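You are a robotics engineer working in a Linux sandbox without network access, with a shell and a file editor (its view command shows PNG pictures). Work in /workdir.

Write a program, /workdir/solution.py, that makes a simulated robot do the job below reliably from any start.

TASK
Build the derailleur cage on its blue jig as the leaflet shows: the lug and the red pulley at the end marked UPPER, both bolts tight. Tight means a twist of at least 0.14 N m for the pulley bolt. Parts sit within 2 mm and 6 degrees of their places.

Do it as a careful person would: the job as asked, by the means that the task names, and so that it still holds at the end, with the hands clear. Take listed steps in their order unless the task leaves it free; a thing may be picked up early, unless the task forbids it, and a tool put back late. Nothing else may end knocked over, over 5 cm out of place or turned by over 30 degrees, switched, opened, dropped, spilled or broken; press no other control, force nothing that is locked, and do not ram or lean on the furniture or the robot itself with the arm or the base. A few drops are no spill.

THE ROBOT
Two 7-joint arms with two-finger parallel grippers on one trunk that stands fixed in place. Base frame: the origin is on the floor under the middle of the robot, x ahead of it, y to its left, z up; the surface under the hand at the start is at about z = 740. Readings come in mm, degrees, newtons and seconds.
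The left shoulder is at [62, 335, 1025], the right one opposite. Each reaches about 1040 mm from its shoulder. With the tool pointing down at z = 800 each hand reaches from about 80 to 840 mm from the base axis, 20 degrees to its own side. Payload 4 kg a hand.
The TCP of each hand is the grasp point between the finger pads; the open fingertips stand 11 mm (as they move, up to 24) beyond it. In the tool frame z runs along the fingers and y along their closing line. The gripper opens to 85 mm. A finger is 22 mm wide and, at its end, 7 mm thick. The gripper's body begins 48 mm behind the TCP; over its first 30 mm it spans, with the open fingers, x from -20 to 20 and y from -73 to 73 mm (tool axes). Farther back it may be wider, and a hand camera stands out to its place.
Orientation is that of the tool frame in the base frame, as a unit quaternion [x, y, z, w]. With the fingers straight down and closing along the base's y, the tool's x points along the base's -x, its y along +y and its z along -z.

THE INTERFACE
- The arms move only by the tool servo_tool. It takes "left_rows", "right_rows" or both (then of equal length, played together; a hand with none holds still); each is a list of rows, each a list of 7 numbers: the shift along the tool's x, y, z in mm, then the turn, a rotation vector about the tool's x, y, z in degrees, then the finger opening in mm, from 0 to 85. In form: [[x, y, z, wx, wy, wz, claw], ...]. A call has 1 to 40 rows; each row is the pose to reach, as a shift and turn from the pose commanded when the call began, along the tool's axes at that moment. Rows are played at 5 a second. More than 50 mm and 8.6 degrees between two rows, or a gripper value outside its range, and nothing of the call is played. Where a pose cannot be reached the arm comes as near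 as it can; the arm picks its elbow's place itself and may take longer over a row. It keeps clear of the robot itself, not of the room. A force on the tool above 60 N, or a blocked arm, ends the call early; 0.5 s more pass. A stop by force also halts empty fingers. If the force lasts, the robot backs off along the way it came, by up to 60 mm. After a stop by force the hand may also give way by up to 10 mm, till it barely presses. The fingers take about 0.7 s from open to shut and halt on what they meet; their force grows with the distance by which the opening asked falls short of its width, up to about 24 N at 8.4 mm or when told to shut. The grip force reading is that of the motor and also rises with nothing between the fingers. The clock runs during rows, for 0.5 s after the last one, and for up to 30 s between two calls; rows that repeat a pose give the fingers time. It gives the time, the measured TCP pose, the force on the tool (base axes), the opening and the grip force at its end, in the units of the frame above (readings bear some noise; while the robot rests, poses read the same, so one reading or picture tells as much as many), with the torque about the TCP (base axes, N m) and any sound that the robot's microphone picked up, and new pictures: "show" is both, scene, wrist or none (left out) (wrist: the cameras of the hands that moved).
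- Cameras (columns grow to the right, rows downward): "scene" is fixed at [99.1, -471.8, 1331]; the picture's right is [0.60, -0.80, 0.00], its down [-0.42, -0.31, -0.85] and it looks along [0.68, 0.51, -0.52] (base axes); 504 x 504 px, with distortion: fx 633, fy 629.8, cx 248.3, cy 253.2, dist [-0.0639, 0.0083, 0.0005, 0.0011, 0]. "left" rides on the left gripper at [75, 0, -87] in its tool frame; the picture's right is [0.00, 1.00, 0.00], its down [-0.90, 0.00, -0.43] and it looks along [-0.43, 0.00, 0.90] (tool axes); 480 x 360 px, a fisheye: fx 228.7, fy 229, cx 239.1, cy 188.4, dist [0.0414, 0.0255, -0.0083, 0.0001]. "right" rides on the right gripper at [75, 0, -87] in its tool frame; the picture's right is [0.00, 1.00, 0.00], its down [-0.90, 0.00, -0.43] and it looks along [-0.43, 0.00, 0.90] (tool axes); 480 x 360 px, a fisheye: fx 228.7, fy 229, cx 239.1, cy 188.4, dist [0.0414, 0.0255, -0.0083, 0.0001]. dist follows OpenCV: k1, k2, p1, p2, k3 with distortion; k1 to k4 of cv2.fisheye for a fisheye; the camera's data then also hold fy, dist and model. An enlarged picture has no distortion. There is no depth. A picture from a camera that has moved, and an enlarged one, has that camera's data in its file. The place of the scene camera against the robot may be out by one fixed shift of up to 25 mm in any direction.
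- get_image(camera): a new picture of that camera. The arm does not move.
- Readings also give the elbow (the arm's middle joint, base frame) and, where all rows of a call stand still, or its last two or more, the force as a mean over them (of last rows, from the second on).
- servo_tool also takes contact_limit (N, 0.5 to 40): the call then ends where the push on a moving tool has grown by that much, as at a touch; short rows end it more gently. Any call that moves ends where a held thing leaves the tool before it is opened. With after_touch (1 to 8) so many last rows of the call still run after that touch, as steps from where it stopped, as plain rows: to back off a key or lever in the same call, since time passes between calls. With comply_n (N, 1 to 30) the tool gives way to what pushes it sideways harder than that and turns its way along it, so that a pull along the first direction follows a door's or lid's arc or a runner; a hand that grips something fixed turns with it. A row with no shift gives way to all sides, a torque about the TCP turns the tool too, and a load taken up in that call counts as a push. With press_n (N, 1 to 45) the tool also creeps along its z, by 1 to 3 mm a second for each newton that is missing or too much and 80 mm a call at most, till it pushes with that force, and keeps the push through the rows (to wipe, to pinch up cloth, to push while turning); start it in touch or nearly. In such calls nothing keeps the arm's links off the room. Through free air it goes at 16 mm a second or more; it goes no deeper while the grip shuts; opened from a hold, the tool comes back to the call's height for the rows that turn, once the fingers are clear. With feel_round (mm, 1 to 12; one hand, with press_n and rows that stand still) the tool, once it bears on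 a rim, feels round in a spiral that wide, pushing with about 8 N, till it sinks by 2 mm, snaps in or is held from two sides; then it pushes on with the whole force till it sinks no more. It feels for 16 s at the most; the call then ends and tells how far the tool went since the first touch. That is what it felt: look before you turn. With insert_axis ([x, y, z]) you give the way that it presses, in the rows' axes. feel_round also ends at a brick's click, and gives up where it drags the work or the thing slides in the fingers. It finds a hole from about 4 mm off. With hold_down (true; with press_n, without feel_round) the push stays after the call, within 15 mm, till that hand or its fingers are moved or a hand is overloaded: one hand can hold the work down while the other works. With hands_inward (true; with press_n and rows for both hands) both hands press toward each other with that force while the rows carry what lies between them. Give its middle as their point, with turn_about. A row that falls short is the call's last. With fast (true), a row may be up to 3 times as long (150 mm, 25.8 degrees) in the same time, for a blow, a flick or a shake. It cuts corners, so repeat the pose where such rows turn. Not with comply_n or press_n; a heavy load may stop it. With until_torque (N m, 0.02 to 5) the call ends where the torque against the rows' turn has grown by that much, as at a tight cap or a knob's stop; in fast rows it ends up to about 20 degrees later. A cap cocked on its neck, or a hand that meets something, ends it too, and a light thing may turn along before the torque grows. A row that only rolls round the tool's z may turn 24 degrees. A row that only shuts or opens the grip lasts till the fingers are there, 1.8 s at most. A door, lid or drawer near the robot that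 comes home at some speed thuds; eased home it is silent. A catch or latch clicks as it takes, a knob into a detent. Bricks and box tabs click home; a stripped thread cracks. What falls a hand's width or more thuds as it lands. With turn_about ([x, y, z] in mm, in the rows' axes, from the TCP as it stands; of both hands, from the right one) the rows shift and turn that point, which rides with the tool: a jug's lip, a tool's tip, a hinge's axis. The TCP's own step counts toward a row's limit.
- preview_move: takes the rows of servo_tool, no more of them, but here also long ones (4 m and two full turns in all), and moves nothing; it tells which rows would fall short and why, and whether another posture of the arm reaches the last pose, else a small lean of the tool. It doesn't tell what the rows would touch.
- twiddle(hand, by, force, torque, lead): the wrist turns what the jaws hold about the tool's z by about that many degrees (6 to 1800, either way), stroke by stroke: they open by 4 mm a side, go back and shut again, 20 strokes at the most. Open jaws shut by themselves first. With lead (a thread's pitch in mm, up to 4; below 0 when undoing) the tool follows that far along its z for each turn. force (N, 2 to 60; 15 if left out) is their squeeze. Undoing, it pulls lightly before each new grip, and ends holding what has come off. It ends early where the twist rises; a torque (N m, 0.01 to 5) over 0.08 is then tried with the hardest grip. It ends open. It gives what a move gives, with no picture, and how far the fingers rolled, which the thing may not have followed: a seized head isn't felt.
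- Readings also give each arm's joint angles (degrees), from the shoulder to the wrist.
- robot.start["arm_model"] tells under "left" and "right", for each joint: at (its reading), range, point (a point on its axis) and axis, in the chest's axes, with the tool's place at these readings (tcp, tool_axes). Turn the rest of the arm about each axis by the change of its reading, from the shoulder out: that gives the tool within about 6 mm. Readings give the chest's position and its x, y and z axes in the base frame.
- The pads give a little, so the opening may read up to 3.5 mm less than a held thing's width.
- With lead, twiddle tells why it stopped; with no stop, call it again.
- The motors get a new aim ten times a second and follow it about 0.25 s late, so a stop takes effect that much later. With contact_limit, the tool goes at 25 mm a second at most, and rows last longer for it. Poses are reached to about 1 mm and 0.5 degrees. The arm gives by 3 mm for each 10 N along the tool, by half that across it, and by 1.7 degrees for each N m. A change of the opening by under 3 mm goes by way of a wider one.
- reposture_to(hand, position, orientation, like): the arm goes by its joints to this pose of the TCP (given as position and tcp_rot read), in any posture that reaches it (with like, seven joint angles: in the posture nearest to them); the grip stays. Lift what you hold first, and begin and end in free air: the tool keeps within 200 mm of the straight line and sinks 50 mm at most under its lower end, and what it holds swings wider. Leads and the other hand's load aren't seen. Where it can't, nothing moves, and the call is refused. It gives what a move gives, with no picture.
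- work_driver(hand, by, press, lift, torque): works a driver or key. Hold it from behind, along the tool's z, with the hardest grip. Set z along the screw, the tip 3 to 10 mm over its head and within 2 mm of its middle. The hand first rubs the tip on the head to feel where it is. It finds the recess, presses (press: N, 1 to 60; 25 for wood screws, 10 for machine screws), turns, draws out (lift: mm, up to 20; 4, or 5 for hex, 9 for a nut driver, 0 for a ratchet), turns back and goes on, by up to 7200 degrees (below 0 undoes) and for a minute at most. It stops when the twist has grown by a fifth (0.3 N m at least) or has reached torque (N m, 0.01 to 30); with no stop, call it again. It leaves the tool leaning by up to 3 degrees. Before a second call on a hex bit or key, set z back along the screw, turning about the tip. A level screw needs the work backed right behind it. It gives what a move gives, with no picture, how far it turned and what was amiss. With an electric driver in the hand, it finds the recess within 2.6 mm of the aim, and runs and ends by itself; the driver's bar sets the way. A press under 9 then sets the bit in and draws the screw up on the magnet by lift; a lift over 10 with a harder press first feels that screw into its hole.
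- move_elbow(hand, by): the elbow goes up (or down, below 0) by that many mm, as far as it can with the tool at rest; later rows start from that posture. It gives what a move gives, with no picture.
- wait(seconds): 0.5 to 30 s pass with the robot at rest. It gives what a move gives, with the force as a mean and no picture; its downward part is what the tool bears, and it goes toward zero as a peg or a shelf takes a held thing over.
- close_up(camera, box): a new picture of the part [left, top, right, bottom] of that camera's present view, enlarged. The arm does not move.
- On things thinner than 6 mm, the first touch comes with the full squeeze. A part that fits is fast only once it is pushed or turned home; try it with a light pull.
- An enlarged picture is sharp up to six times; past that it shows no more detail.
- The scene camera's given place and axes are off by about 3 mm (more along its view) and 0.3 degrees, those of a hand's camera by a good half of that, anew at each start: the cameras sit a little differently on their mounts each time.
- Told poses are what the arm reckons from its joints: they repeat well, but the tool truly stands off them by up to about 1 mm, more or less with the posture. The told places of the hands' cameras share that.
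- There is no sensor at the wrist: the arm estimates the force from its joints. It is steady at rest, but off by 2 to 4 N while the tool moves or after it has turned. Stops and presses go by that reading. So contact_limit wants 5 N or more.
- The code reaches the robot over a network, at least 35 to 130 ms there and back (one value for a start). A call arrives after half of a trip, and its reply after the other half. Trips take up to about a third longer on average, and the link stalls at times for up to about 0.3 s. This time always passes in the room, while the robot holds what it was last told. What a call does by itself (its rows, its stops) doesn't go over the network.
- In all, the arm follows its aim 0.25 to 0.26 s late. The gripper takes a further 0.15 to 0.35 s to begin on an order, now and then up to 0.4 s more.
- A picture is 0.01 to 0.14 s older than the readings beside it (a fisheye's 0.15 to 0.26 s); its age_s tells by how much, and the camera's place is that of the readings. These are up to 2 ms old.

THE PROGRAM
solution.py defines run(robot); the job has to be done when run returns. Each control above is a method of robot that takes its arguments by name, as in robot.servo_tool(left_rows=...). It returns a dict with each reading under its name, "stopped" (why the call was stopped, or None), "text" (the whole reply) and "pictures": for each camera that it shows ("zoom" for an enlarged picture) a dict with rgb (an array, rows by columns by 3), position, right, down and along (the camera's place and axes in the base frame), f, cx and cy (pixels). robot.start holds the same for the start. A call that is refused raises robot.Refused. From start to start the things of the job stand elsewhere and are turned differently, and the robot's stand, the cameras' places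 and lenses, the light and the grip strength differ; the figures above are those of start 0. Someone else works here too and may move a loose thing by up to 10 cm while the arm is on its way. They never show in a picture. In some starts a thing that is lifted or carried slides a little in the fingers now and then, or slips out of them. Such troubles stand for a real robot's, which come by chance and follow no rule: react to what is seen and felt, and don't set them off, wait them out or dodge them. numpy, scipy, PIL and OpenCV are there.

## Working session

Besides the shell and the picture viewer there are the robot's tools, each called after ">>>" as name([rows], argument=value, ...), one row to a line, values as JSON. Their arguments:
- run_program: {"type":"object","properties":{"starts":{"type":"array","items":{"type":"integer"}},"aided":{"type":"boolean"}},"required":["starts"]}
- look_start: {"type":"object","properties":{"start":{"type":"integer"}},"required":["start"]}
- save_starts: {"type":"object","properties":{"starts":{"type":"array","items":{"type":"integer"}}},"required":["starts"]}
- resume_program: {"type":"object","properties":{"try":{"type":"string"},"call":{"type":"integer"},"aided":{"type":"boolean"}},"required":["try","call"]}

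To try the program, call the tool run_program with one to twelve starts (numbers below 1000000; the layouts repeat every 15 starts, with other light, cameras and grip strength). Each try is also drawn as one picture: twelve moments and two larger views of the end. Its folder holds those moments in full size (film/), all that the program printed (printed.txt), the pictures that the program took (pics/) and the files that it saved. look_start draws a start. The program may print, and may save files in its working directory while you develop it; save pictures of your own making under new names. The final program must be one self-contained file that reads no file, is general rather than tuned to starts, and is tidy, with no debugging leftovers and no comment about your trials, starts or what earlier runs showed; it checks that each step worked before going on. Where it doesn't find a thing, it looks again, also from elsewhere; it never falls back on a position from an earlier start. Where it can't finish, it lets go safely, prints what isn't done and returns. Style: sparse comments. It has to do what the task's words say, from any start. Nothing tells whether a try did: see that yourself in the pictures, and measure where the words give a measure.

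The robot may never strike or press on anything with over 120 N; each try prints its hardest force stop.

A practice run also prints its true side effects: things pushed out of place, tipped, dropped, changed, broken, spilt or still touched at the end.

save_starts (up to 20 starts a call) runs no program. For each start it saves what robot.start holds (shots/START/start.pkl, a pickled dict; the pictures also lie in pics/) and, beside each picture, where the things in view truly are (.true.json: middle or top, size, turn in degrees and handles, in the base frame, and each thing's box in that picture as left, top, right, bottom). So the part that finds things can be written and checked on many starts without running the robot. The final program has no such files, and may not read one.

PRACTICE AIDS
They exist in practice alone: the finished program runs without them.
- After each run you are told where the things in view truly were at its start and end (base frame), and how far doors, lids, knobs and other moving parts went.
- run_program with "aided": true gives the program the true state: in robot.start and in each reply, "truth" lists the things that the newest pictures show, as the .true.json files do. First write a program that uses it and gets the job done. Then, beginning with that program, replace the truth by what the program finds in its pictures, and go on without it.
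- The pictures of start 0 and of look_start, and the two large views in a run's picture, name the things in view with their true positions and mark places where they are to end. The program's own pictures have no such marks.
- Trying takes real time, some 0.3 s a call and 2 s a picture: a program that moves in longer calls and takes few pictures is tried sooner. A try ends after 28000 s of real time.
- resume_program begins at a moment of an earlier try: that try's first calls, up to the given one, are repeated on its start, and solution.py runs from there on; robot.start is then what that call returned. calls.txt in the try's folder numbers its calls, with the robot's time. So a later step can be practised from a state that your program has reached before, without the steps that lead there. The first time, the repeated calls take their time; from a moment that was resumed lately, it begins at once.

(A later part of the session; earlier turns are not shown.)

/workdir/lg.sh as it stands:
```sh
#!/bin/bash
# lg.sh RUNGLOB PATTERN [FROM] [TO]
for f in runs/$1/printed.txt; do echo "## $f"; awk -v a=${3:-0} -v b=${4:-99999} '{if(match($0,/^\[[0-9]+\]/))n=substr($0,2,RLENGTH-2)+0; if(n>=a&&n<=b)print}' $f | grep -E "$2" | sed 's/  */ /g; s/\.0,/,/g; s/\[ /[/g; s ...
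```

```bash
cd /workdir && cat src/i_fit.py
```

```text
# ---------------------------------------------------------------- fitting one part

# Heights above the middle of the outer plate: where the part sits, first bears on a rim, and is let go.
# Set down `aside` of its place, it bears on something at the height `touch`.
Step = namedtuple('Step', 'kind end seat rim release aside touch', defaults=(0, 0))
UPPER, LOWER = 1, -1
STEPS = [Step(OUTER, 0, 0, 7.5, 0, 4.5, 7.5),
         *(Step(SHIELD, end, 2.35, 13.35, 6.5) for end in (UPPER, LOWER)),
         *(Step(BUSH, end, 5.7, 15, 7.6) for end in (UPPER, LOWER)),
         *(Step(kind, end, 5.7, 10.7, 5.2, 6, 15) for kind, end in ((RED, UPPER), (PURPLE, LOWER))),
         *(Step(SHIELD, end, 9, 13.35, 10.6, 3.5, 13.35) for end in (UPPER, LOWER)),
         Step(INNER, 0, 11.4, 14, 10.6, 4.5, 14),
         *(Step(BOLT, end, 20.5, 25.2, 20.3, -7 * end, 24.9) for end in (UPPER, LOWER))]


def describe(step):
    return step.kind.name + {UPPER: ' at UPPER', LOWER: ' at LOWER', 0: ''}[step.end]


def spiral(pitch, yaw):
    """The middle twice, then two rings around it."""
    rings = [(1, (0, 180, 60, 240, 120, 300)), (1.9, (0, 180, 30, 210, 330, 150, 60, 240, 300, 120, 90, 270))]
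    return [0 * EZ] * 2 + [pitch * radius * level(yaw + turn) for radius, turns in rings for turn in turns]


def by_faces(arm, kind):
    """A leaning plate is squeezed upright and ends flat between the pads."""
    return kind is INNER and 1.6 < arm.opening < 4.5


def holds(arm, kind):
    return kind.width - 3.6 < arm.opening < kind.width + 2 or by_faces(arm, kind)


def lose(cell, kind, place, why):
    cell.bench.loose = [part for part in cell.bench.loose if part.kind is not kind]
    cell.last_seen[kind] = place
    raise Trouble(f'the {kind.name} {why}')


def check_hold(cell, arm):
    kind = arm.held.kind
    if not holds(arm, kind):
        arm.held = None
        lose(cell, kind, arm.pose.p, 'is no longer in the fingers')


def drag(cell, part):
    """Draws a part into the open under the shut fingertips; gives where it should be then."""
    plan = plan_dragging(cell.bench, cell.arms, part)
    if plan is None:
        return part.pose.p
    arm, pose, shift = plan
    note('drag', arm.name, pose.p, _yl(pose), shift)  #D
    cell.travel(arm, pose.shifted(shift + HOVER * EZ), 0.)
    if arm.move(pose.shifted(shift + 5 * EZ), pose.shifted(5 * EZ), step=4, contact_limit=8):
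        arm.shift(-10 * EZ, step=1.5, contact_limit=6, pressing=True)
        arm.shift(shift, step=3, press_n=6, insert_axis=(-arm.aim.R[2]).tolist())
    note('dragged', arm.pose.p - pose.p, arm.force)  #D
    arm.move(pose.shifted(shift + 5 * EZ), pose.shifted(shift + HOVER * EZ), step=6)
    return part.pose.p + shift


def uncover(cell, kind, place, radius):
    """Sets aside the large loose part that is nearest to where a small one lies; tells whether there was one."""
    rooms = {part.kind: clearance(part.solids, place, radius) for part in cell.bench.loose
             if part.kind.is_large and part.kind not in cell.moved_aside}
    if kind.is_large or min(rooms.values(), default=radius) >= radius:
        return False
    set_aside(cell, min(rooms, key=rooms.get))
    return True


def make_room(cell, part):
    """Makes sure of a hemmed-in part, and moves its neighbour or the part itself; gives where it should be then."""
    arm, place = cell.nearest_arm(part.pose.p, 40), part.pose.p
    if not cell.inspect(arm, overhead(arm, at_height(place, TABLE + 45)), part.kind, part.pose, 40, 65):
        cell.mistaken.append(part)
        if sum(gap(place, other.pose.p) < 3 for other in cell.mistaken) < 2:
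            return place
    return place if uncover(cell, part.kind, place, 16.) else drag(cell, part)


def choose(cell, parts, seat):
    """The handiest of these parts, its plan, and whether that leads straight to the seat."""
    bench = cell.bench
    free = [part for part in parts if part not in bench.loose or not bench.covers(part)]
    plans = [(*plan_fitting(bench, cell.arms, part, seat), part) for part in free if seat]
    direct = any(cost < 12 for cost, _, _ in plans)
    if not direct:
        plans = [(*plan_laying(bench, cell.arms, part), part) for part in free]
    cost, plan, part = min(plans, key=lambda entry: entry[0], default=(np.inf, None, parts[0]))
    if plan is None:
        lose(cell, part.kind, make_room(cell, part), 'lay where the fingers could not take it')
    cell.plan = plan
    note('plan', part.kind.name, part.pose.p, direct, cost, show_plan(plan, part))  #D
    return part, plan, direct


def approach(cell, kind, seat):
    """Brings an open hand over a part and makes sure of how that lies."""
    parts = cell.find(kind)
    if not parts and uncover(cell, kind, cell.last_seen.get(kind, cell.bench.parts_tray.p), 90.):
        raise Trouble(f'no {kind.name} was in sight')
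    if not parts:
        raise Stuck(f'no {kind.name} was found')
    in_the_way = [part for part in parts if cell.bench.slabs[0].distance(at_height(part.pose.p, TABLE)) < 15]
    part, plan, direct = choose(cell, in_the_way or parts, seat)
    for _ in range(3):
        arm, hover = plan.arm, plan.grasp.shifted(HOVER * way_out(plan.grasp))
        pose = cell.inspect(arm, hover, kind, part.pose, plan.opening, 110 if kind is BOLT else 65 * (kind.reach > 50))
        if pose is None:
            cell.mistaken.append(part)
            lose(cell, kind, part.pose.p, 'is not where it was seen')
        part.pose = pose
        judge('pre', part)  #D
        part, plan, direct = choose(cell, [part], seat)
        if plan.arm is arm and norm(plan.grasp.R - hover.R) < .45:
            return part, plan, direct
    cell.travel(plan.arm, plan.grasp.shifted(HOVER * way_out(plan.grasp)), plan.opening)
    return part, plan, direct


def pick(cell, part, plan):
    arm, kind, out = plan.arm, part.kind, way_out(plan.grasp)
    arm.move(plan.grasp.shifted(20 * out), claw=plan.opening)
    for _ in range(2):
        if arm.move(plan.grasp, step=3, contact_limit=8):
            break
    arrived, held = (arm.pose.p - plan.grasp.p) @ out < 1.8, arm.pose.inverse() @ part.pose
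    if arrived and plan.shallow:
        arm.move(plan.grasp.shifted(-4.2 * EZ), step=2, pressing=True)
        arm.grip(*kind.width + vec(4, .8, -3, -3), 0)
    elif arrived:
        arm.grip(0, 0)
    note('gripped', arm.opening, arm.force, arm.pose.p - plan.grasp.p, held.p)  #D
    if by_faces(arm, kind):
        held = arm.pose.inverse() @ Pose(at_height(part.pose.p, part.bottom + 13), tipping(part.pose, 90) @ part.pose.R)
    if not holds(arm, kind):
        arm.grip(plan.opening, plan.opening)
    arm.shift(HOVER * (EZ if holds(arm, kind) else out), step=7)
    if not holds(arm, kind):
        raise Trouble(f'the fingers missed the {kind.name}')
    cell.bench.loose.remove(part)
    arm.held = Part(kind, Pose(held.p * (1, 0, 1), held.R))


def look_in_hand(cell, arm):
    """Measures anew how the part sits in the fingers."""
    check_hold(cell, arm)
    kind, held = arm.held.kind, arm.held.pose
    view = arm.zoom(arm.pose(held.p), kind.reach + 10)
    # Reckoned as the hand stood at the pick, where the part's height is known.
    view.hand, view.pose = cell.plan.grasp, cell.plan.grasp @ arm.lens.pose
    pivots = (0, -15, 15, -30, 30, -50, 50) if kind in (SHIELD, BUSH) else (0,)
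    found = slide_search(view, kind.outline, [view.hand @ Pose(held.p, rot(a * EY) @ held.R) for a in pivots], 6, kind.contrast)
    score, pose = best_of([(score - .08 * (a != 0), pose) for a, (score, pose) in zip(pivots, found)])
    pose = fit_part([view], kind, pose, (4, 4, .3, 2, 2, 3) if kind.is_large else (4, 4, .05, .3, .3, 3))
    score = agreement([view], kind, pose)
    note('in hand', (view.hand.inverse() @ pose).p, (view.hand.inverse() @ pose).p - held.p, tilt_of(pose.axis), score)  #D
    keep('hand', views=[view], kind=kind.name, guess=view.hand @ held, fit=pose, score=score)  #D
    judge('hand', Part(kind, arm.pose @ view.hand.inverse() @ pose))  #D
    if score > .35:
        arm.held.pose = view.hand.inverse() @ pose


def let_go(cell, arm):
    """Opens the fingers and draws them off the part; gives the part as it was left."""
    part, arm.held = Part(arm.held.kind, arm.load), None
    arm.grip(*[part.kind.width + 5] * 3)
    arm.shift(HOVER * way_out(arm.aim), step=8)
    cell.last_seen[part.kind] = part.pose.p
    return part


def lay_down(cell, arm, R):
    held, spot = arm.held, cell.bench.free_spot()
    if by_faces(arm, held.kind):
        rolled = [tipping(Pose(R=R) @ held.pose, 55) @ R for R in (tool_axes(yaw, 10) for yaw in range(-90, 91, 30))]
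        R = min(rolled, key=lambda R: strain(arm, Pose(spot + HOVER * EZ, R)))
    pose = Pose(spot - R @ held.pose.p, R)
    lowest = pose(np.vstack([held.pose(held.kind.hull), tip_points(held.kind.width, 0)]))[:, 2].min()
    pose = pose.shifted((TABLE - lowest) * EZ)
    cell.travel(arm, pose.shifted(20 * EZ))
    arm.move(pose, step=3, contact_limit=8, pressing=True)
    part = let_go(cell, arm)
    cell.survey(part.pose.p, [part.kind])


def empty_hands(cell):
    for arm in cell.arms:
        if arm.held:
            lay_down(cell, arm, tool_axes(arm.yaw))


def set_aside(cell, kind):
    part, plan, _ = approach(cell, kind, None)
    pick(cell, part, plan)
    cell.moved_aside.add(kind)
    lay_down(cell, plan.arm, plan.drop.R)


def locate_seat(cell, arm, step, hover):
    """Looks at the pins or posts that the held part goes onto."""
    bench, rise = cell.bench, (JIG_SEAT + 1.5) * EZ
    base, posts = bench.jig.shifted(rise), dict.fromkeys([step.end] if step.end else [LOWER, UPPER])
    for lift, sideways in ((0, 65 * step.kind.is_plate), (30, 90), (60, 0)):
        cell.travel(arm, side_look(bench, arm, hover.shifted(lift * EZ), base((step.end * POST_X, 0, POST_TOP)), sideways))
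        if step.kind is OUTER:
            jig = cell.measure(arm, jig_top_outline, bench.jig, 22, [(x, 0, JIG_SEAT) for x in (0, -POST_X, POST_X)])
            if jig:
                bench.jig = jig
                bench.place_fixtures()
                return jig.shifted(rise)
            continue
        for end in posts:
            posts[end] = posts[end] or cell.measure(arm, post_mouth, Pose(base((end * POST_X, 0, POST_TOP))), 13)
        if all(posts.values()):
            yaw = base.yaw if step.end else heading(posts[UPPER].p - posts[LOWER].p)
            return Pose(np.mean([post.p for post in posts.values()], 0) - POST_TOP * EZ, rot(yaw * EZ))
    raise Trouble(f'the place for the {describe(step)} is not in sight')


def righted(arm, base):
    """The attitude of the hand in which its part is level, and a plate in line with the base."""
    part = arm.aim @ arm.held.pose
    if arm.held.kind.is_plate:
        return rot((part.yaw + wrap(base.yaw - part.yaw, 180)) * EZ) @ arm.held.pose.R.T
    return tipping(part, 0) @ arm.aim.R


def gauge(arm, over, level_of_touch):
    """Sets the held part down lightly to learn how deep it sits in the fingers; tells whether it touched."""
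    spare = 6 if arm.held.kind is BOLT else 2.5
    arm.move(over, step=5)
    arm.shift((level_of_touch - spare - 3 - arm.load.p[2]) * EZ, step=1, contact_limit=6, pressing=True)
    rise = level_of_touch - arm.load.p[2]
    note('gauged', rise, arm.force)  #D
    if rise < spare + 1:
        arm.held.pose.p += min(rise, spare) * arm.pose.R[2]
    arm.shift(6 * EZ, step=3)
    return rise < spare + 1


def lower_onto(cell, arm, step, base):
    """Lowers the held part, trying a little to the side where it bears on a rim; tells whether it went on."""
    def at(height, offset=0):
        return Pose(base.p + height * EZ + offset - R @ arm.held.pose.p, R)
    R, kind = arm.aim.R, step.kind
    clear = max(step.rim, POST_TOP + kind.foot) + 7
    aside = step.aside * (base.R[:, 0] if kind.is_plate or kind is BOLT else R[:, 1])
    cell.travel(arm, at(clear + 3))
    for count, offset in enumerate(spiral(1.3, arm.yaw)):
        if count % 6 == 1 or count == 0:
            if count:
                arm.move(at(clear), step=4, settle=2)
            look_in_hand(cell, arm)
            R = righted(arm, base)
            if norm(R - arm.aim.R) > .3:
                raise Trouble(f'the {kind.name} has turned in the fingers')
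            if step.aside and not any(gauge(arm, at(clear, way * aside), base.p[2] + step.touch) for way in (1, -1)):
                break
        arm.move(at(step.rim + 2.5, offset), step=4, contact_limit=10)
        arm.move(at(step.release, offset), step=1.3, contact_limit=7, pressing=True)
        height = arm.load.p[2] - base.p[2]
        note('lowered', count, arm.load.p - base.p, step[2:5], arm.force, arm.opening)  #D
        if height < step.rim - min(2., (step.rim - max(step.seat, step.release)) / 2):
            return True
        check_hold(cell, arm)
        arm.shift(3 * EZ, step=3)
    arm.move(at(clear), step=4)
    return False


def tamp(arm, hover, top, opening):
    """Presses a part down with a fingertip on each side of its post."""
    corner = hover((8 * np.clip(10 * -hover.R[2, 0], -1, 1), 0, tip_length(opening)))
    arm.move(hover.shifted(top + 14 * EZ - corner), claw=opening, step=5, settle=2)
    arm.move(hover.shifted(top - 3 * EZ - corner), step=2, contact_limit=10, pressing=True)
    arm.shift(18 * EZ, step=6)


def on_seat(cell, arm, hover, step, seat, slack=2.5):
    """Checks from two sides whether the step's part is on its seat, and presses it down where it hangs above it."""
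    bench, kind = cell.bench, step.kind
    sought = HEAD if kind is BOLT else kind, seat, kind.width + 5
    for tamped in (False, True):
        pose = (cell.inspect(arm, hover, *sought, 65 * kind.is_plate)
                or cell.inspect(arm, overhead(arm, seat.p), *sought, 65))
        bench.fitted.pop(step, None)
        if pose is None or pose.p[2] < seat.p[2] - (7 if kind is BOLT else 4):
            return False
        judge('seated', Part(kind, pose))  #D
        bench.loose = [part for part in bench.loose if part.kind is not kind or gap(part.pose.p, pose.p) > 8]
        off, high, tilt = gap(pose.p, seat.p), pose.p[2] - seat.p[2], tilt_of(pose.axis)
        if off < slack and (high < 3.9 or kind is BOLT) and tilt < 12:
            bench.fitted[step] = Part(kind, Pose(seat.p, levelled(pose.R)))
            return True
        if tamped or kind is BOLT or off > 2 + tilt / 10:
            break
        tamp(arm, hover, seat.p + kind.foot * EZ, min(kind.width - 4, 11))
    bench.loose.append(Part(kind, pose))
    return False


def review(cell, steps):
    """After a mishap at the jig, looks from the top down which parts are still in their places."""
    bench, covered = cell.bench, set()
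    for step in reversed(steps):
        ends = {step.end} if step.end else {UPPER, LOWER}
        if not ends & covered and (step in bench.fitted or step is steps[-1] and step.kind is not INNER):
            seat = bench.fitted[step].pose if step in bench.fitted else bench.seat(step)
            arm = cell.nearest_arm(seat.p, 90)
            if not on_seat(cell, arm, overhead(arm, seat.p), step, seat, 6) and step is not steps[-1]:
                print(f'Setback: the {describe(step)} has come off.')
                cell.last_seen[step.kind] = seat.p
        if step in bench.fitted or step.kind.teeth:
            covered |= ends
        elif step.kind is INNER and any(part.top > TABLE + JIG_SEAT + 10 for part in cell.find(INNER)):
            set_aside(cell, INNER)


def place(cell, plan, step):
    arm = plan.arm
    for lift in (0, 15):
        base = locate_seat(cell, arm, step, plan.drop.shifted((HOVER + lift) * EZ))
        if lower_onto(cell, arm, step, base):
            seat = Pose(base.p + step.seat * EZ, let_go(cell, arm).pose.R)
            if on_seat(cell, arm, arm.aim, step, seat):
                return
            break
    raise Trouble(f'the {describe(step)} did not reach its seat')


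def transfer(cell, step):
    rise = max(step.release - step.seat, 0) + (1.5 if step.kind is BOLT else .5)
    part, plan, direct = approach(cell, step.kind, cell.bench.seat(step).shifted(rise * EZ))
    pick(cell, part, plan)
    if direct and not by_faces(plan.arm, part.kind):
        place(cell, plan, step)
    else:
        lay_down(cell, plan.arm, plan.drop.R)


def fit(cell, last):
    """Fits whatever is missing of the steps up to this one."""
    bench, steps, doubted = cell.bench, STEPS[:STEPS.index(last) + 1], []
    for _ in range(20):
        step = next((step for step in steps if step not in bench.fitted), None)
        if step is None:
            return
        try:
            empty_hands(cell)
            if doubted:
                review(cell, doubted)
                doubted = []
            else:
                transfer(cell, step)
        except Trouble as trouble:
            print(f'Setback: {trouble}.')
            if cell.plan:
                bench.failed_poses.append(cell.plan.drop if cell.plan.arm.held else cell.plan.grasp)
            if not doubted and any(gap(arm.pose.p, bench.jig.p) < 130 for arm in cell.arms):
                doubted = [*(done for done in steps if done in bench.fitted), step]
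    raise Trouble(f'the {describe(last)} is not fitted yet')
```

```bash
cd /workdir && ./lg.sh 049_start78 . 118 152 | cut -c1-170; ls runs/049_start78/pics | sed -n 1,400p | awk -F_ '$1>=120 && $1<=152' | tr '\n' ' '
```

```text
## runs/049_start78/printed.txt
[118] lowered 1 [-0.04 -0.18 6.84] (2.35 13.35 6.5) [-1.9 0.6 -0.8] 19.5
[124] inspect dust shield [0.75 -0.24 1.82] 0.0 0.65
[124] ===== fitting the bush at UPPER 60.77
[124] plan bush [660.73 -16.55 762.5 ] True 1.31 left pick(-30 10) drop(-14 10) local[-4. -0. -2.8] open 20 False
[128] inspect bush [0.24 0.95 0. ] 0.0 0.92
[128] plan bush [660.96 -15.6 762.5 ] True 0.66 left pick(-30 10) drop(-14 10) local[-4. 0. -2.8] open 20 False
[131] gripped 12.0 [-0.7 -0.3 0.3] [0.2 -0.32 -0.04] [-4.24 -0.26 21.39]
[134] measure [689.05 175.1 788. ] [-0.37 -1.29 0. ] -0.0 [0.99] 1.0
[136] in hand [-5.31 0.03 21.2 ] [-1.08 0.03 -0.19] 0.23 0.59
[138] lowered 0 [0.08 -0.07 8.3 ] (5.7 15 7.6) [-1.8 -1. 0.6] 12.0
[144] inspect bush [-3.18 -1.4 -3.45] 89.52 0.2
[148] inspect bush [-2.94 0.37 5.32] 87.44 0.26
Setback: the bush at UPPER did not reach its seat.
[152] inspect bush [-7.17 -0.49 -15.1 ] 87.64 0.25
121_zoom.json 121_zoom.png 128_zoom.json 128_zoom.png 130_zoom.json 130_zoom.png 136_zoom.json 136_zoom.png 142_zoom.json 142_zoom.png 145_zoom.json 145_zoom.png 147_zoom.json 147_zoom.png 149_zoom.json 149_zoom.png 
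```

```bash
cd /workdir && sed -n 132,146p runs/049_start78/calls.txt | cut -c1-250; cat dev/ov.py | head -40; ls runs/049_start78/pics | head -60 | tr '\n' ' '
```

```text
132 206.4 s servo_tool
133 209.4 s servo_tool
134 209.4 s close_up
135 211.4 s servo_tool
136 211.5 s close_up
137 212.5 s servo_tool
138 214.6 s servo_tool
139 216.0 s servo_tool
140 217.3 s servo_tool
141 219.1 s servo_tool
142 219.1 s close_up
143 220.9 s servo_tool
144 220.9 s close_up
145 223.3 s servo_tool
146 223.3 s close_up
exec(open('dev/lib.py').read())
# ov.py RUN n1,n2,.. [size]
KN['driver']=HANDLE
ims=[];N=int(os.environ.get('N',200))
for a in sys.argv[1:]:
    run,ns=a.split(':');ns=[int(x) for x in ns.split(',')]
    for d in load(run):
        if d['n'] in ns and 'fit' in d:
            k=KN.get(d.get('kind')) or globals()[d['outline']]
            for v in d['views']:ims.append(overlay(v,k,d['fit'],r=float(os.environ.get('R',0)) or (k.reach+4 if hasattr(k,'reach') else 12),n=N,text=f"{d['n']} {d.get('score',0):.2f} t{tilt_of(d['fit'].axis):.0f}"))
tile(ims,min(len(ims),1600//N))
000_left.json 000_left.png 000_right.json 000_right.png 000_scene.json 000_scene.png 001_zoom.json 001_zoom.png 002_zoom.json 002_zoom.png 003_zoom.json 003_zoom.png 004_zoom.json 004_zoom.png 008_left.json 008_left.png 012_right.json 012_right.png 016_zoom.json 016_zoom.png 019_zoom.json 019_zoom.png 022_zoom.json 022_zoom.png 023_zoom.json 023_zoom.png 024_zoom.json 024_zoom.png 025_zoom.json 025_zoom.png 026_zoom.json 026_zoom.png 027_zoom.json 027_zoom.png 028_zoom.json 028_zoom.png 029_zoom.json 029_zoom.png 030_zoom.json 030_zoom.png 031_zoom.json 031_zoom.png 033_zoom.json 033_zoom.png 034_zoom.json 034_zoom.png 035_zoom.json 035_zoom.png 036_zoom.json 036_zoom.png 037_zoom.json 037_zoom.png 038_zoom.json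 038_zoom.png 039_zoom.json 039_zoom.png 040_zoom.json 040_zoom.png 041_zoom.json 041_zoom.png 
```

```bash
cd /workdir && R=22 N=260 python3 dev/ov.py 049_start78:134,136,144,148,152,156; ./lg.sh 049_start78 . 152 230 | cut -c1-170
```

```text
## runs/049_start78/printed.txt
[152] inspect bush [-7.17 -0.49 -15.1 ] 87.64 0.25
[156] inspect bush [4.03 -2.6 6.62] 89.25 0.24
[160] inspect dust shield [-0.29 -0.2 1.53] 0.0 0.74
[164] inspect dust shield [-3.66 7.88 3.54] 44.81 0.02
[168] inspect dust shield [0.06 -0.49 8.25] 0.0 0.24
Setback: the dust shield at UPPER has come off.
[168] plan dust shield [626.47 -75.24 760.85] True 1.26 left pick(-30 10) drop(-14 10) local[0. -0. -2.4] open 28 False
[172] inspect dust shield [-0.23 0.97 0. ] 0.0 0.71
[172] plan dust shield [626.23 -74.27 760.85] True 0.57 left pick(-30 10) drop(-14 10) local[-0. 0. -2.4] open 28 False
[175] gripped 19.5 [0.4 -2.4 0.1] [-0.13 0.16 -0.52] [0.36 0.05 21.33]
[178] measure [689.56 175.06 788. ] [0.14 -1.33 0. ] -0.0 [0.99] 1.0
[180] in hand [-0.44 -0.04 21.18] [-0.8 -0.04 -0.14] 0.18 0.73
[182] stopped in row 8 (left hand): touch
[182] lowered 0 [0.82 -0.19 13.36] (2.35 13.35 6.5) [-0.8 -1.2 2. ] 19.5
[185] in hand [-0.12 0.17 21.24] [0.32 0.21 0.06] 0.11 0.7
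[187] stopped in row 8 (left hand): touch
[187] lowered 1 [0.28 -0.18 12.96] (2.35 13.35 6.5) [-1.2 -0.5 0.5] 19.5
[190] stopped in row 8 (left hand): touch
[190] lowered 2 [1.68 -0.38 13.56] (2.35 13.35 6.5) [-0.8 1. 0.9] 19.5
[193] lowered 3 [-0.82 1.02 7.16] (2.35 13.35 6.5) [-3.1 0.2 2.6] 19.5
[199] inspect dust shield [-0.34 0.47 1.34] 0.0 0.65
[199] plan bush [660.65 -96.39 765.51] True 1.46 left pick(-45 10) drop(-14 10) local[-4. 0. -2.8] open 20 False
[203] inspect bush [0.17 0.8 -3.01] 0.0 0.91
[203] plan bush [660.82 -95.59 762.5 ] True 1.32 left pick(-30 15) drop(-14 15) local[-4. -0. -2.3] open 20 False
[206] gripped 12.0 [2.1 -0.2 -0.8] [0.14 0.43 -0.01] [-4. 0.46 22.33]
[209] measure [689.77 175.34 788. ] [0.35 -1.05 0. ] -0.0 [0.99] 1.0
[211] in hand [-4.99 0. 22.06] [-0.99 0. -0.27] 0.28 0.5
[213] stopped in row 8 (left hand): touch
[213] lowered 0 [-0.29 0.19 14.2 ] (5.7 15 7.6) [-1.7 1.4 -0.5] 12.0
[216] in hand [-5.05 0.12 22.04] [-0.06 0.12 -0.02] 0.33 0.58
[218] stopped in row 8 (left hand): touch
[218] lowered 1 [-0.35 0.24 13.01] (5.7 15 7.6) [0.3 0.4 -1.7] 12.0
[221] stopped in row 8 (left hand): touch
[221] lowered 2 [1.75 -0.46 15.11] (5.7 15 7.6) [0.6 -1.2 -0.4] 12.0
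[224] lowered 3 [-0.9 0.64 8.11] (5.7 15 7.6) [-0.3 -0.8 1.5] 12.0
[230] inspect bush [-0.02 0.29 2.39] 0.0 0.73
[230] ===== fitting the bush at LOWER 73.24
```

View /workdir/pics/a.png

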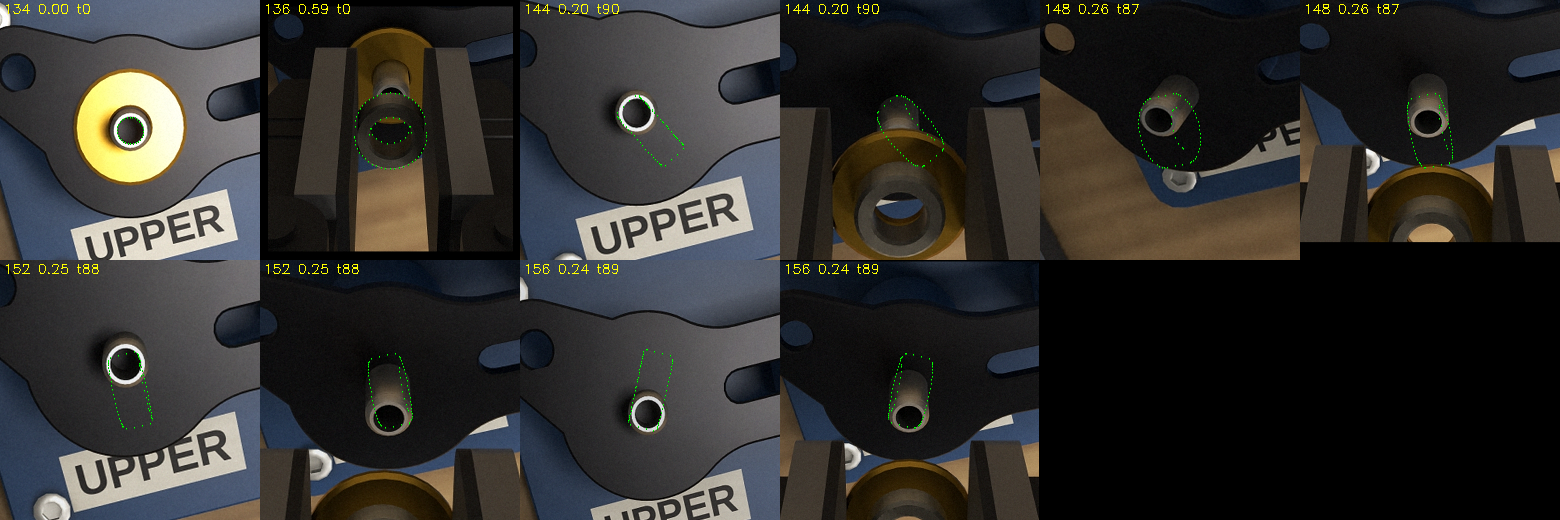

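```bash
cd /workdir && grep -n "width + \|width+" src/*.py | cut -c1-200; sed -n 1,75p src/d_parts.py | head -120; grep -n "Kind(" src/d_parts.py | cut -c1-200
```

```text
src/g_plan.py:119:                        lambda pose: (tightness(at_target, pose, kind.width + 5), pose))
src/g_plan.py:153:                                (arm, lean, offset, frame, ends, kind.width + spare)))
src/i_fit.py:32:    return kind.width - 3.6 < arm.opening < kind.width + 2 or by_faces(arm, kind)
src/i_fit.py:133:        arm.grip(*kind.width + vec(4, .8, -3, -3), 0)
src/i_fit.py:170:    arm.grip(*[part.kind.width + 5] * 3)
src/i_fit.py:286:    sought = HEAD if kind is BOLT else kind, seat, kind.width + 5
# ---------------------------------------------------------------- shapes of the parts

POST_X, POST_TOP, POST_BORE = 46., 12.5, 2.21
PIN_X, PIN_TOP, JIG_SEAT, JIG_BASE = 11., 41.5, 34., 6.
JIG_HALF = (75., 35.)
TRAY_HALF, TRAY_TOP, TRAY_REST = (100., 80.), 8., 20.
BOLT_TIP, BOLT_LYING = -12., 78.5
HANDLE_GRIP = 90.
DRIVER_TIP = Pose(-HANDLE_GRIP * EZ)


def silhouette(contour, eye, low, high, chamfer):
    """The edges at which a chamfered slab with this contour ends, seen from the eye."""
    outward = contour[:, 6:]
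    above = eye[2] - (low + high) / 2 + 1e-6
    slope = -((eye - contour[:, :3]) * outward).sum(1) / above
    steep = abs(slope) < 1
    edges = contour.copy()
    edges[:, 2] = np.where(slope > 0, high - chamfer * steep, low + chamfer * steep)
    edges[:, :3] -= outward * chamfer * ~steep[:, None]
    edges[:, 6:] = unit(outward + slope[:, None] * EZ)
    return edges


def cylinder(eye, radius, low, high, chamfer, count=40, centre=(0, 0, 0)):
    edges = [silhouette(arc(centre, radius, count), eye, low, high, chamfer)]
    toward = unit(eye - centre)
    flank = int(norm(toward[:2]) * (high - low - 2 * chamfer) * count / (7 * radius))
    for side in (-1, 1) if flank > 1 else ():
        out = side * unit(np.cross(EZ, toward))
        foot = centre + radius * out
        edges.append(line(foot + (low + chamfer) * EZ, foot + (high - chamfer) * EZ, flank, out))
    return np.vstack(edges)


def bore(eye, centre, radius, half, chamfer, count):
    edges = silhouette(arc(centre, radius, count, hole=True), eye, -half, half, chamfer)
    way = eye - edges[:, :3]
    mouth = edges[:, :2] + way[:, :2] * (np.sign(eye[2]) * half - edges[:, 2:3]) / (way[:, 2:] + 1e-6)
    return edges[np.linalg.norm(mouth - vec(*centre)[:2], axis=1) < radius + chamfer + .01]


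def both_sides(x0, x1, y, count, hole=False):
    return np.vstack([line((x0, side * y, 0), (x1, side * y, 0), count, (-side if hole else side) * EY)
                      for side in (-1, 1)])


def shield_outline(eye):
    return np.vstack([cylinder(eye, 10, -.8, .8, .4, 60),
                      arc((0, 0, .8 * np.sign(eye[2])), 3.9, 16, hole=True)])


def bush_outline(eye):
    return np.vstack([cylinder(eye, 6, -2.5, 2.5, .45, 48), bore(eye, (0, 0, 0), 3.5, 2.5, .45, 20)])


def head_face(eye):
    return np.vstack([arc((0, 0, -.2), 3.85, 36), arc((0, 0, 0), 2.55, 24, hole=True)])


def head_outline(eye):
    return placed(head_face(eye), Pose(3 * EZ))


def shaft_outline(eye, length=50):
    out = level(heading(eye) + 90)
    return np.vstack([line(2.15 * way + 1.5 * EZ, 2.15 * way + length * EZ, length - 2, way) for way in (-out, out)])


def bit_outline(eye):
    return np.vstack([shaft_outline(eye, 14), arc((0, 0, 0), 2.1, 14, heading(eye) - 50, heading(eye) + 50)])


def handle_outline(eye):
    away = heading(eye) + 180
215:    return Kind(name, pulley_outline(teeth, radius), [disc(0, 0, radius, -1.1, 1.1), disc(0, 0, 9, -2.5, 2.5)],
223:SHIELD = Kind('dust shield', shield_outline, [disc(0, 0, 10, -.85, .85)], 20, 4.3, [np.eye(3)],
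225:BUSH = Kind('bush', bush_outline, [disc(0, 0, 6, -2.5, 2.5)], 12, 4, [np.eye(3)], tipped((40, 90)))
226:BOLT = Kind('bolt', bolt_outline, [disc(0, 0, 4, -3, 3), disc(0, 0, 2, BOLT_TIP, -3)], 8, 7.3,
228:BOLT_CORE = Kind('bolt', lambda eye: bolt_outline(eye) * np.r_[.8, .8, np.ones(7)], BOLT.solids, 8, 8,
230:HEAD = Kind('bolt head', head_outline, BOLT.solids, 8, 1, [np.eye(3)])
231:DRIVER = Kind('driver', bit_outline, [disc(0, 0, 13.5, 64, 135.5), disc(0, 0, 2.5, 0, 64)], 26, 13, [np.eye(3)])
232:HANDLE = Kind('driver', handle_outline, [solid.moved(DRIVER_TIP) for solid in DRIVER.solids], 26, 50,
235:OUTER = Kind('outer plate', outer_outline, plate_solids(16) + [disc(62.8, -14.1, 8, -1.5, 1.5)]
238:INNER = Kind('inner plate', inner_outline, plate_solids(13), 20, 9, turned(180, 4),
```

```bash
cd /workdir && cat src/g_plan.py
```

```text
# ---------------------------------------------------------------- choosing grips and routes

UPPER_ARM, FOREARM, WRIST, FULL_REACH = 420., 315., 309.5, 727.
LEANS, OFFSETS = (-35, -30, -25, -20, -10, 0, 5, 10, 15, 20, 25, 30, 40, 50, 58), (0, -4, 4, -7.5, 7.5, -9.2, 9.2)
HOVER = 30.


def strain(arm, pose):
    """How awkward a pose is for the arm with its elbow up; infinite where it is out of reach."""
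    way = pose.p - WRIST * pose.axis - arm.shoulder
    reach = norm(way)
    if not 300 < reach < FULL_REACH:
        return np.inf
    dip = np.degrees(np.arccos((reach ** 2 + FOREARM ** 2 - UPPER_ARM ** 2) / (2 * reach * FOREARM)))
    wrist = (rot(heading(way) * EZ) @ rot((tilt_of(way / reach) + dip) * EY)).T @ pose.R
    roll, bend, twist = abs(heading(wrist[:, 2])), tilt_of(wrist[:, 2]), abs(heading(wrist[2]))
    if roll > 135 or not 13 < bend < 112 or twist > 148 or abs(arm.yaw_of(pose.R)) > 170:
        return np.inf
    excesses = ((reach - 600) / 400, (reach - 705) / 25, (25 - bend) / 10, (roll - 70) / 60, (twist - 115) / 30,
                (-arm.side * heading(way) - 48) / 8)
    return twist / 300 + np.maximum(excesses, 0).sum()


def within_reach(arm, pose):
    way = pose.p - WRIST * pose.axis - arm.shoulder
    excess = norm(way[:2]) - np.sqrt(max((FULL_REACH - 1) ** 2 - way[2] ** 2, 0))
    return pose.shifted(-max(excess, 0) * level(heading(way)))


def grid(*axes):
    return np.stack(np.meshgrid(*axes), -1).reshape(-1, len(axes)).astype(float)


def mirrored(points):
    return np.vstack([points, points * np.r_[1, -1, np.ones(points.shape[1] - 2)]])


def tip_points(opening, width):
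    across = np.linspace(-11, 11, 7)
    return mirrored(np.vstack([grid(across, width / 2 + 1.5, tip_length(width)),
                               grid(across, opening / 2 + vec(2, 7), tip_length(opening))]))


@lru_cache(None)
def hand_points(opening):
    """Rows of a point on the hand behind the fingertips and the room that it wants."""
    half, tip = opening / 2, tip_length(opening)
    fingers = [grid(across, half + out, tip - back, 1.5 + back / 6) for back in (5.5, 10, 16, 26)
               for across, out in (((-11, 11), vec(2, 7)), ((-7, 0, 7), 10 + back / 4))]
    return mirrored(np.vstack([
        *fingers, grid((-16, 16), (half + 5, half + 24), tip - 40, 8), grid((-20, 20), (25, half + 36), -36, 12),
        grid((-21, 21), (12, 36, half / 2 + 52), -58, 14), grid((50, 78, 105), (0, 24), (-74, -102, -130), 14),
        grid((-38, 0, 38), (15, 44), (-85, -120, -170, -230, -300), 14), grid(-65, (0, 28), (-110, -150), 14),
        grid(85, (15, 45), (-160, -210), 14)]))


def freedom(solids, poses, points):
    """The least share of its wanted room that a point has in any of these poses."""
    return (clearance(solids, [pose(points[:, :3]) for pose in poses]) / points[:, 3]).min()


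def crowding(share):
    return 6 * max(1 - share, 0) ** 2 if share > .3 else np.inf


def hidden(solids, hand, point):
    camera = hand @ CAMERA_MOUNT
    across, down, _ = unit(camera.local(point))
    sight = point + np.outer(np.arange(8, 130, 6), unit(camera.p - point))
    return abs(across) > .7 or not -.6 < down < .42 or clearance(solids, sight).min() < 2.5


def way_out(grasp):
    """Upward, as far as the open fingers allow."""
    return unit(EZ - grasp.R[2, 1] * grasp.R[:, 1])


def cheapest(options, surcharge):
    """The least total of (cost, option) pairs, working out surcharges only while they can still win."""
    best = np.inf, None
    for cost, option in sorted(options, key=lambda entry: entry[0]):
        if cost >= best[0]:
            break
        extra, result = surcharge(*option)
        if cost + extra < best[0]:
            best = cost + extra, result
    return best


Plan = namedtuple('Plan', 'arm grasp drop opening shallow')


def plan_transfer(bench, arms, part, frames, target, yaws, under):
    """The cheapest grip that takes one of the frames on the part to upright at the target, and its cost.

    The fingers close along the frame's y. `yaws` gives for each frame the yaws that it may end at."""
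    kind = part.kind
    solids, least = bench.solids(without=part), -.3 * kind.solids[0].half[2]
    at_part, at_target = ([s for s in solids if s.distance(p) < 260] for p in (part.pose.p, target))

    def grip(lean, offset):
        sin, cos = level(lean)[1::-1]
        depth = min((under - 11 * abs(sin) - offset * sin) / cos, 8 if kind.is_large else 5)
        bite = depth - 7 * abs(sin) * (kind.teeth > 0)
        return Pose(-tool_axes(0, lean) @ (offset, 0, tip_length(kind.width) - depth), tool_axes(0, lean)), bite

    def weakness(bite):
        return min(max(2.5 - bite, 0) ** 1.7, 1.9 if kind is SHIELD else 6) + .026 * max(6 - bite, 0) ** 2

    def tightness(near, pose, opening):
        tips = clearance(near, pose(tip_points(opening, kind.width)) + 2.2 * EZ).min() / 2.4
        room = min(tips, freedom(near, [pose, pose.shifted(HOVER * way_out(pose))], hand_points(opening)))
        return crowding(room) + sum(norm(old.p - pose.p) < 20 and norm(old.R - pose.R) < .3 for old in bench.failed_poses)

    @lru_cache(None)
    def drop(arm, lean, offset, ends):
        poses = [Pose(target, rot(yaw * EZ)) @ grips[lean, offset][0] for yaw in ends]
        return cheapest([(strain(arm, pose.shifted(HOVER * EZ)), [pose]) for pose in poses],
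                        lambda pose: (tightness(at_target, pose, kind.width + 5), pose))

    def pick(arm, lean, offset, frame, ends, opening):
        cost, end = drop(arm, lean, offset, ends)
        if end is None:
            return cost, None
        grasp, bite = Pose(part.pose.p, frame) @ grips[lean, offset][0], grips[lean, offset][1]
        backs = np.arange(0, bite - least, .3)
        tips = grasp(tip_points(opening, kind.width)) - backs[:, None, None] * grasp.axis
        free = backs[clearance(at_part, tips, 3.).min(1) > .2]
        if len(free) == 0:
            return np.inf, None
        grasp, bite = grasp.shifted(-free[0] * grasp.axis), bite - free[0]
        cost += tightness(at_part, grasp, opening) + 2 * hidden(at_part, grasp.shifted(HOVER * EZ), part.pose.p)
        between = np.maximum(grasp(grid((-11, 11), 0, tip_length(kind.width))), (-np.inf, -np.inf, part.pose.p[2] + 2))
        cost += 3 * (clearance(at_part, between).min() < 0)
        shallow = free[0] > 0 and bite < 1.5
        # The flat ends of the fingers ride over a thin part on the floor; only their lower corners get hold of it.
        if shallow and kind is SHIELD:
            cost += 4 * (offset * grasp.R[2, 0] > -1.5) + 2 * (abs(offset) < 9) + 2 * (abs(grasp.R[2, 0]) > .45)
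        return cost + weakness(bite) - weakness(bite + free[0]), Plan(arm, grasp, end, opening, shallow)

    grips = {(lean, offset): grip(lean, offset) for lean in LEANS for offset in OFFSETS[:1 if kind.teeth else None]}
    options = []
    for arm, (frame, ends), lean in product(arms, zip(frames, yaws), LEANS):
        hover = (Pose(part.pose.p, frame) @ grips[lean, 0][0]).shifted(HOVER * EZ)
        slant = tilt_of(-hover.axis)
        cost = strain(arm, hover) if slant < 63 else np.inf
        cost += abs(lean - 12) / 40 + max(slant - 25, 0) / 40 + 2 * abs(hover.R[2, 1]) + .4 * arm.parked
        cost += min(norm(hover.R - arm.aim.R) + gap(hover.p, arm.aim.p) / 100, .7)
        for offset, spare in product(OFFSETS, (8, 4)):
            bite = grips.get((lean, offset), (None, least))[1]
            if bite > least:
                options.append((cost + (offset / 10) ** 2 + weakness(bite) + .6 * (spare < 8),
                                (arm, lean, offset, frame, ends, kind.width + spare)))
    return cheapest(options, pick)


def grip_yaws(kind):
    if kind.is_plate:
        return 0, 180
    return tuple(np.arange(90, 450, 180 / kind.teeth if kind.teeth else 15))


def plan_fitting(bench, arms, part, seat):
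    kind, yaws = part.kind, grip_yaws(part.kind)
    if kind is INNER:
        yaws = sorted(yaws, key=lambda yaw: abs(wrap(part.pose.yaw + yaw - seat.yaw)))
    ends = [tuple(seat.yaw + vec(*([yaw] if kind is OUTER else yaws))) for yaw in yaws]
    under = kind.under + 4.7 * (kind is BOLT and tilt_of(part.pose.axis) > 45)
    return plan_transfer(bench, arms, part, [part.pose.R @ rot(yaw * EZ) for yaw in yaws], seat.p, ends, under)


def plan_laying(bench, arms, part):
    """Takes an awkward part to a free spot, where it falls flat; a bolt crosswise."""
    kind, tilt = part.kind, tilt_of(part.pose.axis)
    frames = [levelled(part.pose.R) @ rot(yaw * EZ) for yaw in grip_yaws(kind)]
    if kind is BOLT and tilt > 150:
        frames = [frame @ rot(turn * EY) for frame in frames for turn in (58, -58)]
    elif not kind.is_plate and tilt > 10:
        turn = 0 if kind in (BOLT, HANDLE) else max(tilt - 35, 0)
        frames = [rot(heading(part.pose.axis) * EZ) @ rot(turn * EY) @ rot(yaw * EZ) for yaw in (0, 180)]
    ends = [(-85, 85) if kind is BOLT else (-90, -45, 0, 45, 90)] * len(frames)
    height = part.pose.p[2] - part.bottom + 7
    return plan_transfer(bench, arms, part, frames, bench.free_spot() + height * EZ, ends, height - .3)


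def plan_dragging(bench, arms, part):
    """An arm, a pose that sets its shut fingertips on the part, and the shift that draws that into the open."""
    solids, body = bench.solids(without=part), part.kind.solids[0]

    def room(points, floor):
        walls = [solid for solid in solids if solid.rim()[:, 2].max() > floor + 2]
        return clearance(walls, np.maximum(points, (-np.inf, -np.inf, floor + 2)), 20.).min()

    def surcharge(arm, pose, shift):
        poses = [pose.shifted(t * shift) for t in (0, .2, .5, 1)] + [pose.shifted(shift + HOVER * EZ)]
        tips = room(np.vstack([pose(tip_points(0, 0)) for pose in poses]), part.bottom) / 3
        return crowding(min(tips, freedom(solids, poses, hand_points(0)))), (arm, pose, shift)

    hull, ways, options = part.pose(part.kind.hull), [], []
    for yaw, length in product(part.pose.yaw + np.arange(0, 360, 30), (25, 45, 70)):
        shift = length * level(yaw)
        floor = min(bench.floor_at(part.pose.p + shift), part.bottom)
        rooms = [room(hull + t * shift, part.bottom) for t in np.linspace(0, 1, 8)]
        if min(rooms) > min(rooms[0], 0) - 1:
            ways.append((length / 50 - room(hull + shift + (floor - part.bottom) * EZ, floor) / 4, shift))
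    spots = [part.pose(share * (body.half[0] + body.radius) * level(yaw) + body.half[2] * EZ)
             for share in (.1, .6) for yaw in range(0, 360, 180 if part.kind.is_plate else 90)]
    for arm, yaw, lean, spot in product(arms, range(-150, 151, 30), (-30, 15, 35, 55), spots):
        R = tool_axes(yaw, lean)
        pose = Pose(spot + 5 * EZ - R @ (-6 * np.sign(lean), 0, tip_length(0) - 5), R)
        cost = strain(arm, pose.shifted(HOVER * EZ)) + abs(lean) / 50 + gap(spot, part.pose.p) / 20
        options += [(cost + extra + strain(arm, pose.shifted(shift + HOVER * EZ)), (arm, pose, shift))
                    for extra, shift in sorted(ways, key=lambda way: way[0])[:6] if cost < np.inf]
    return cheapest(options, surcharge)[1]


def overhead(arm, point):
    return within_reach(arm, Pose(point + (tip_length(0) + HOVER) * EZ, tool_axes(heading(point - arm.shoulder))))


def side_look(bench, arm, hover, point, sideways=0):
    """A second pose, near the hover pose, from which the camera sees the point."""
    yaw, solids = arm.yaw_of(hover.R), bench.solids()
    options = []
    for rank, turn in enumerate((90, -90, 180, 0) if sideways else (180, 130, -130, 90, -90, 0)):
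        for rise in (25, 70):
            pose = within_reach(arm, hover.shifted(rise * EZ + (sideways or 55) * level(yaw + turn)))
            options.append((strain(arm, pose) + .3 * rank + rise / 50 - gap(pose.p, hover.p) / 20, [pose]))

    def surcharge(pose):
        room = min(freedom(solids, [pose], hand_points(30.)), clearance(solids, pose(tip_points(30, 0))).min() / 12)
        return crowding(room) + 10 * hidden(solids, pose, point + 2 * EZ), pose
    return cheapest(options, surcharge)[1] or within_reach(arm, hover.shifted(70 * EZ))


def route(bench, arm, goal, opening, load):
    """Up, across at the lowest clear height, and down."""
    hand, solids = hand_points(round(opening)), bench.solids()
    outer = np.vstack([tip_points(opening, 0), *load])
    points = np.vstack([hand, np.c_[outer, np.full(len(outer), 2.)]])
    far = gap(arm.aim.p, goal.p) > 90
    wide = np.c_[points[:, :3], np.maximum(points[:, 3], 14 if far else 5)]
    options = []
    for rise, back in product(np.arange(0, 280, 20), (0, 50)):
        height = max(arm.aim.p[2], goal.p[2], (TABLE + 85) * far) + rise
        corners = [Pose(at_height(end.p - back * unit(end.p - arm.shoulder), height), end.R) for end in (arm.aim, goal)]
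        poses = [within_reach(arm, pose) for pose in arm.path(corners + [goal], 12)]
        across = [pose for pose in poses if pose.p[2] > height - .1]
        share = min(freedom(solids, poses, points), freedom(solids, across, wide))
        options.append((share, [within_reach(arm, pose) for pose in arm.path(corners + [goal], 30)[:-1]] + [goal]))
        if share > min(1., freedom(solids, [arm.aim, goal], points)) - .1:
            break
    return best_of(options)[1]
```

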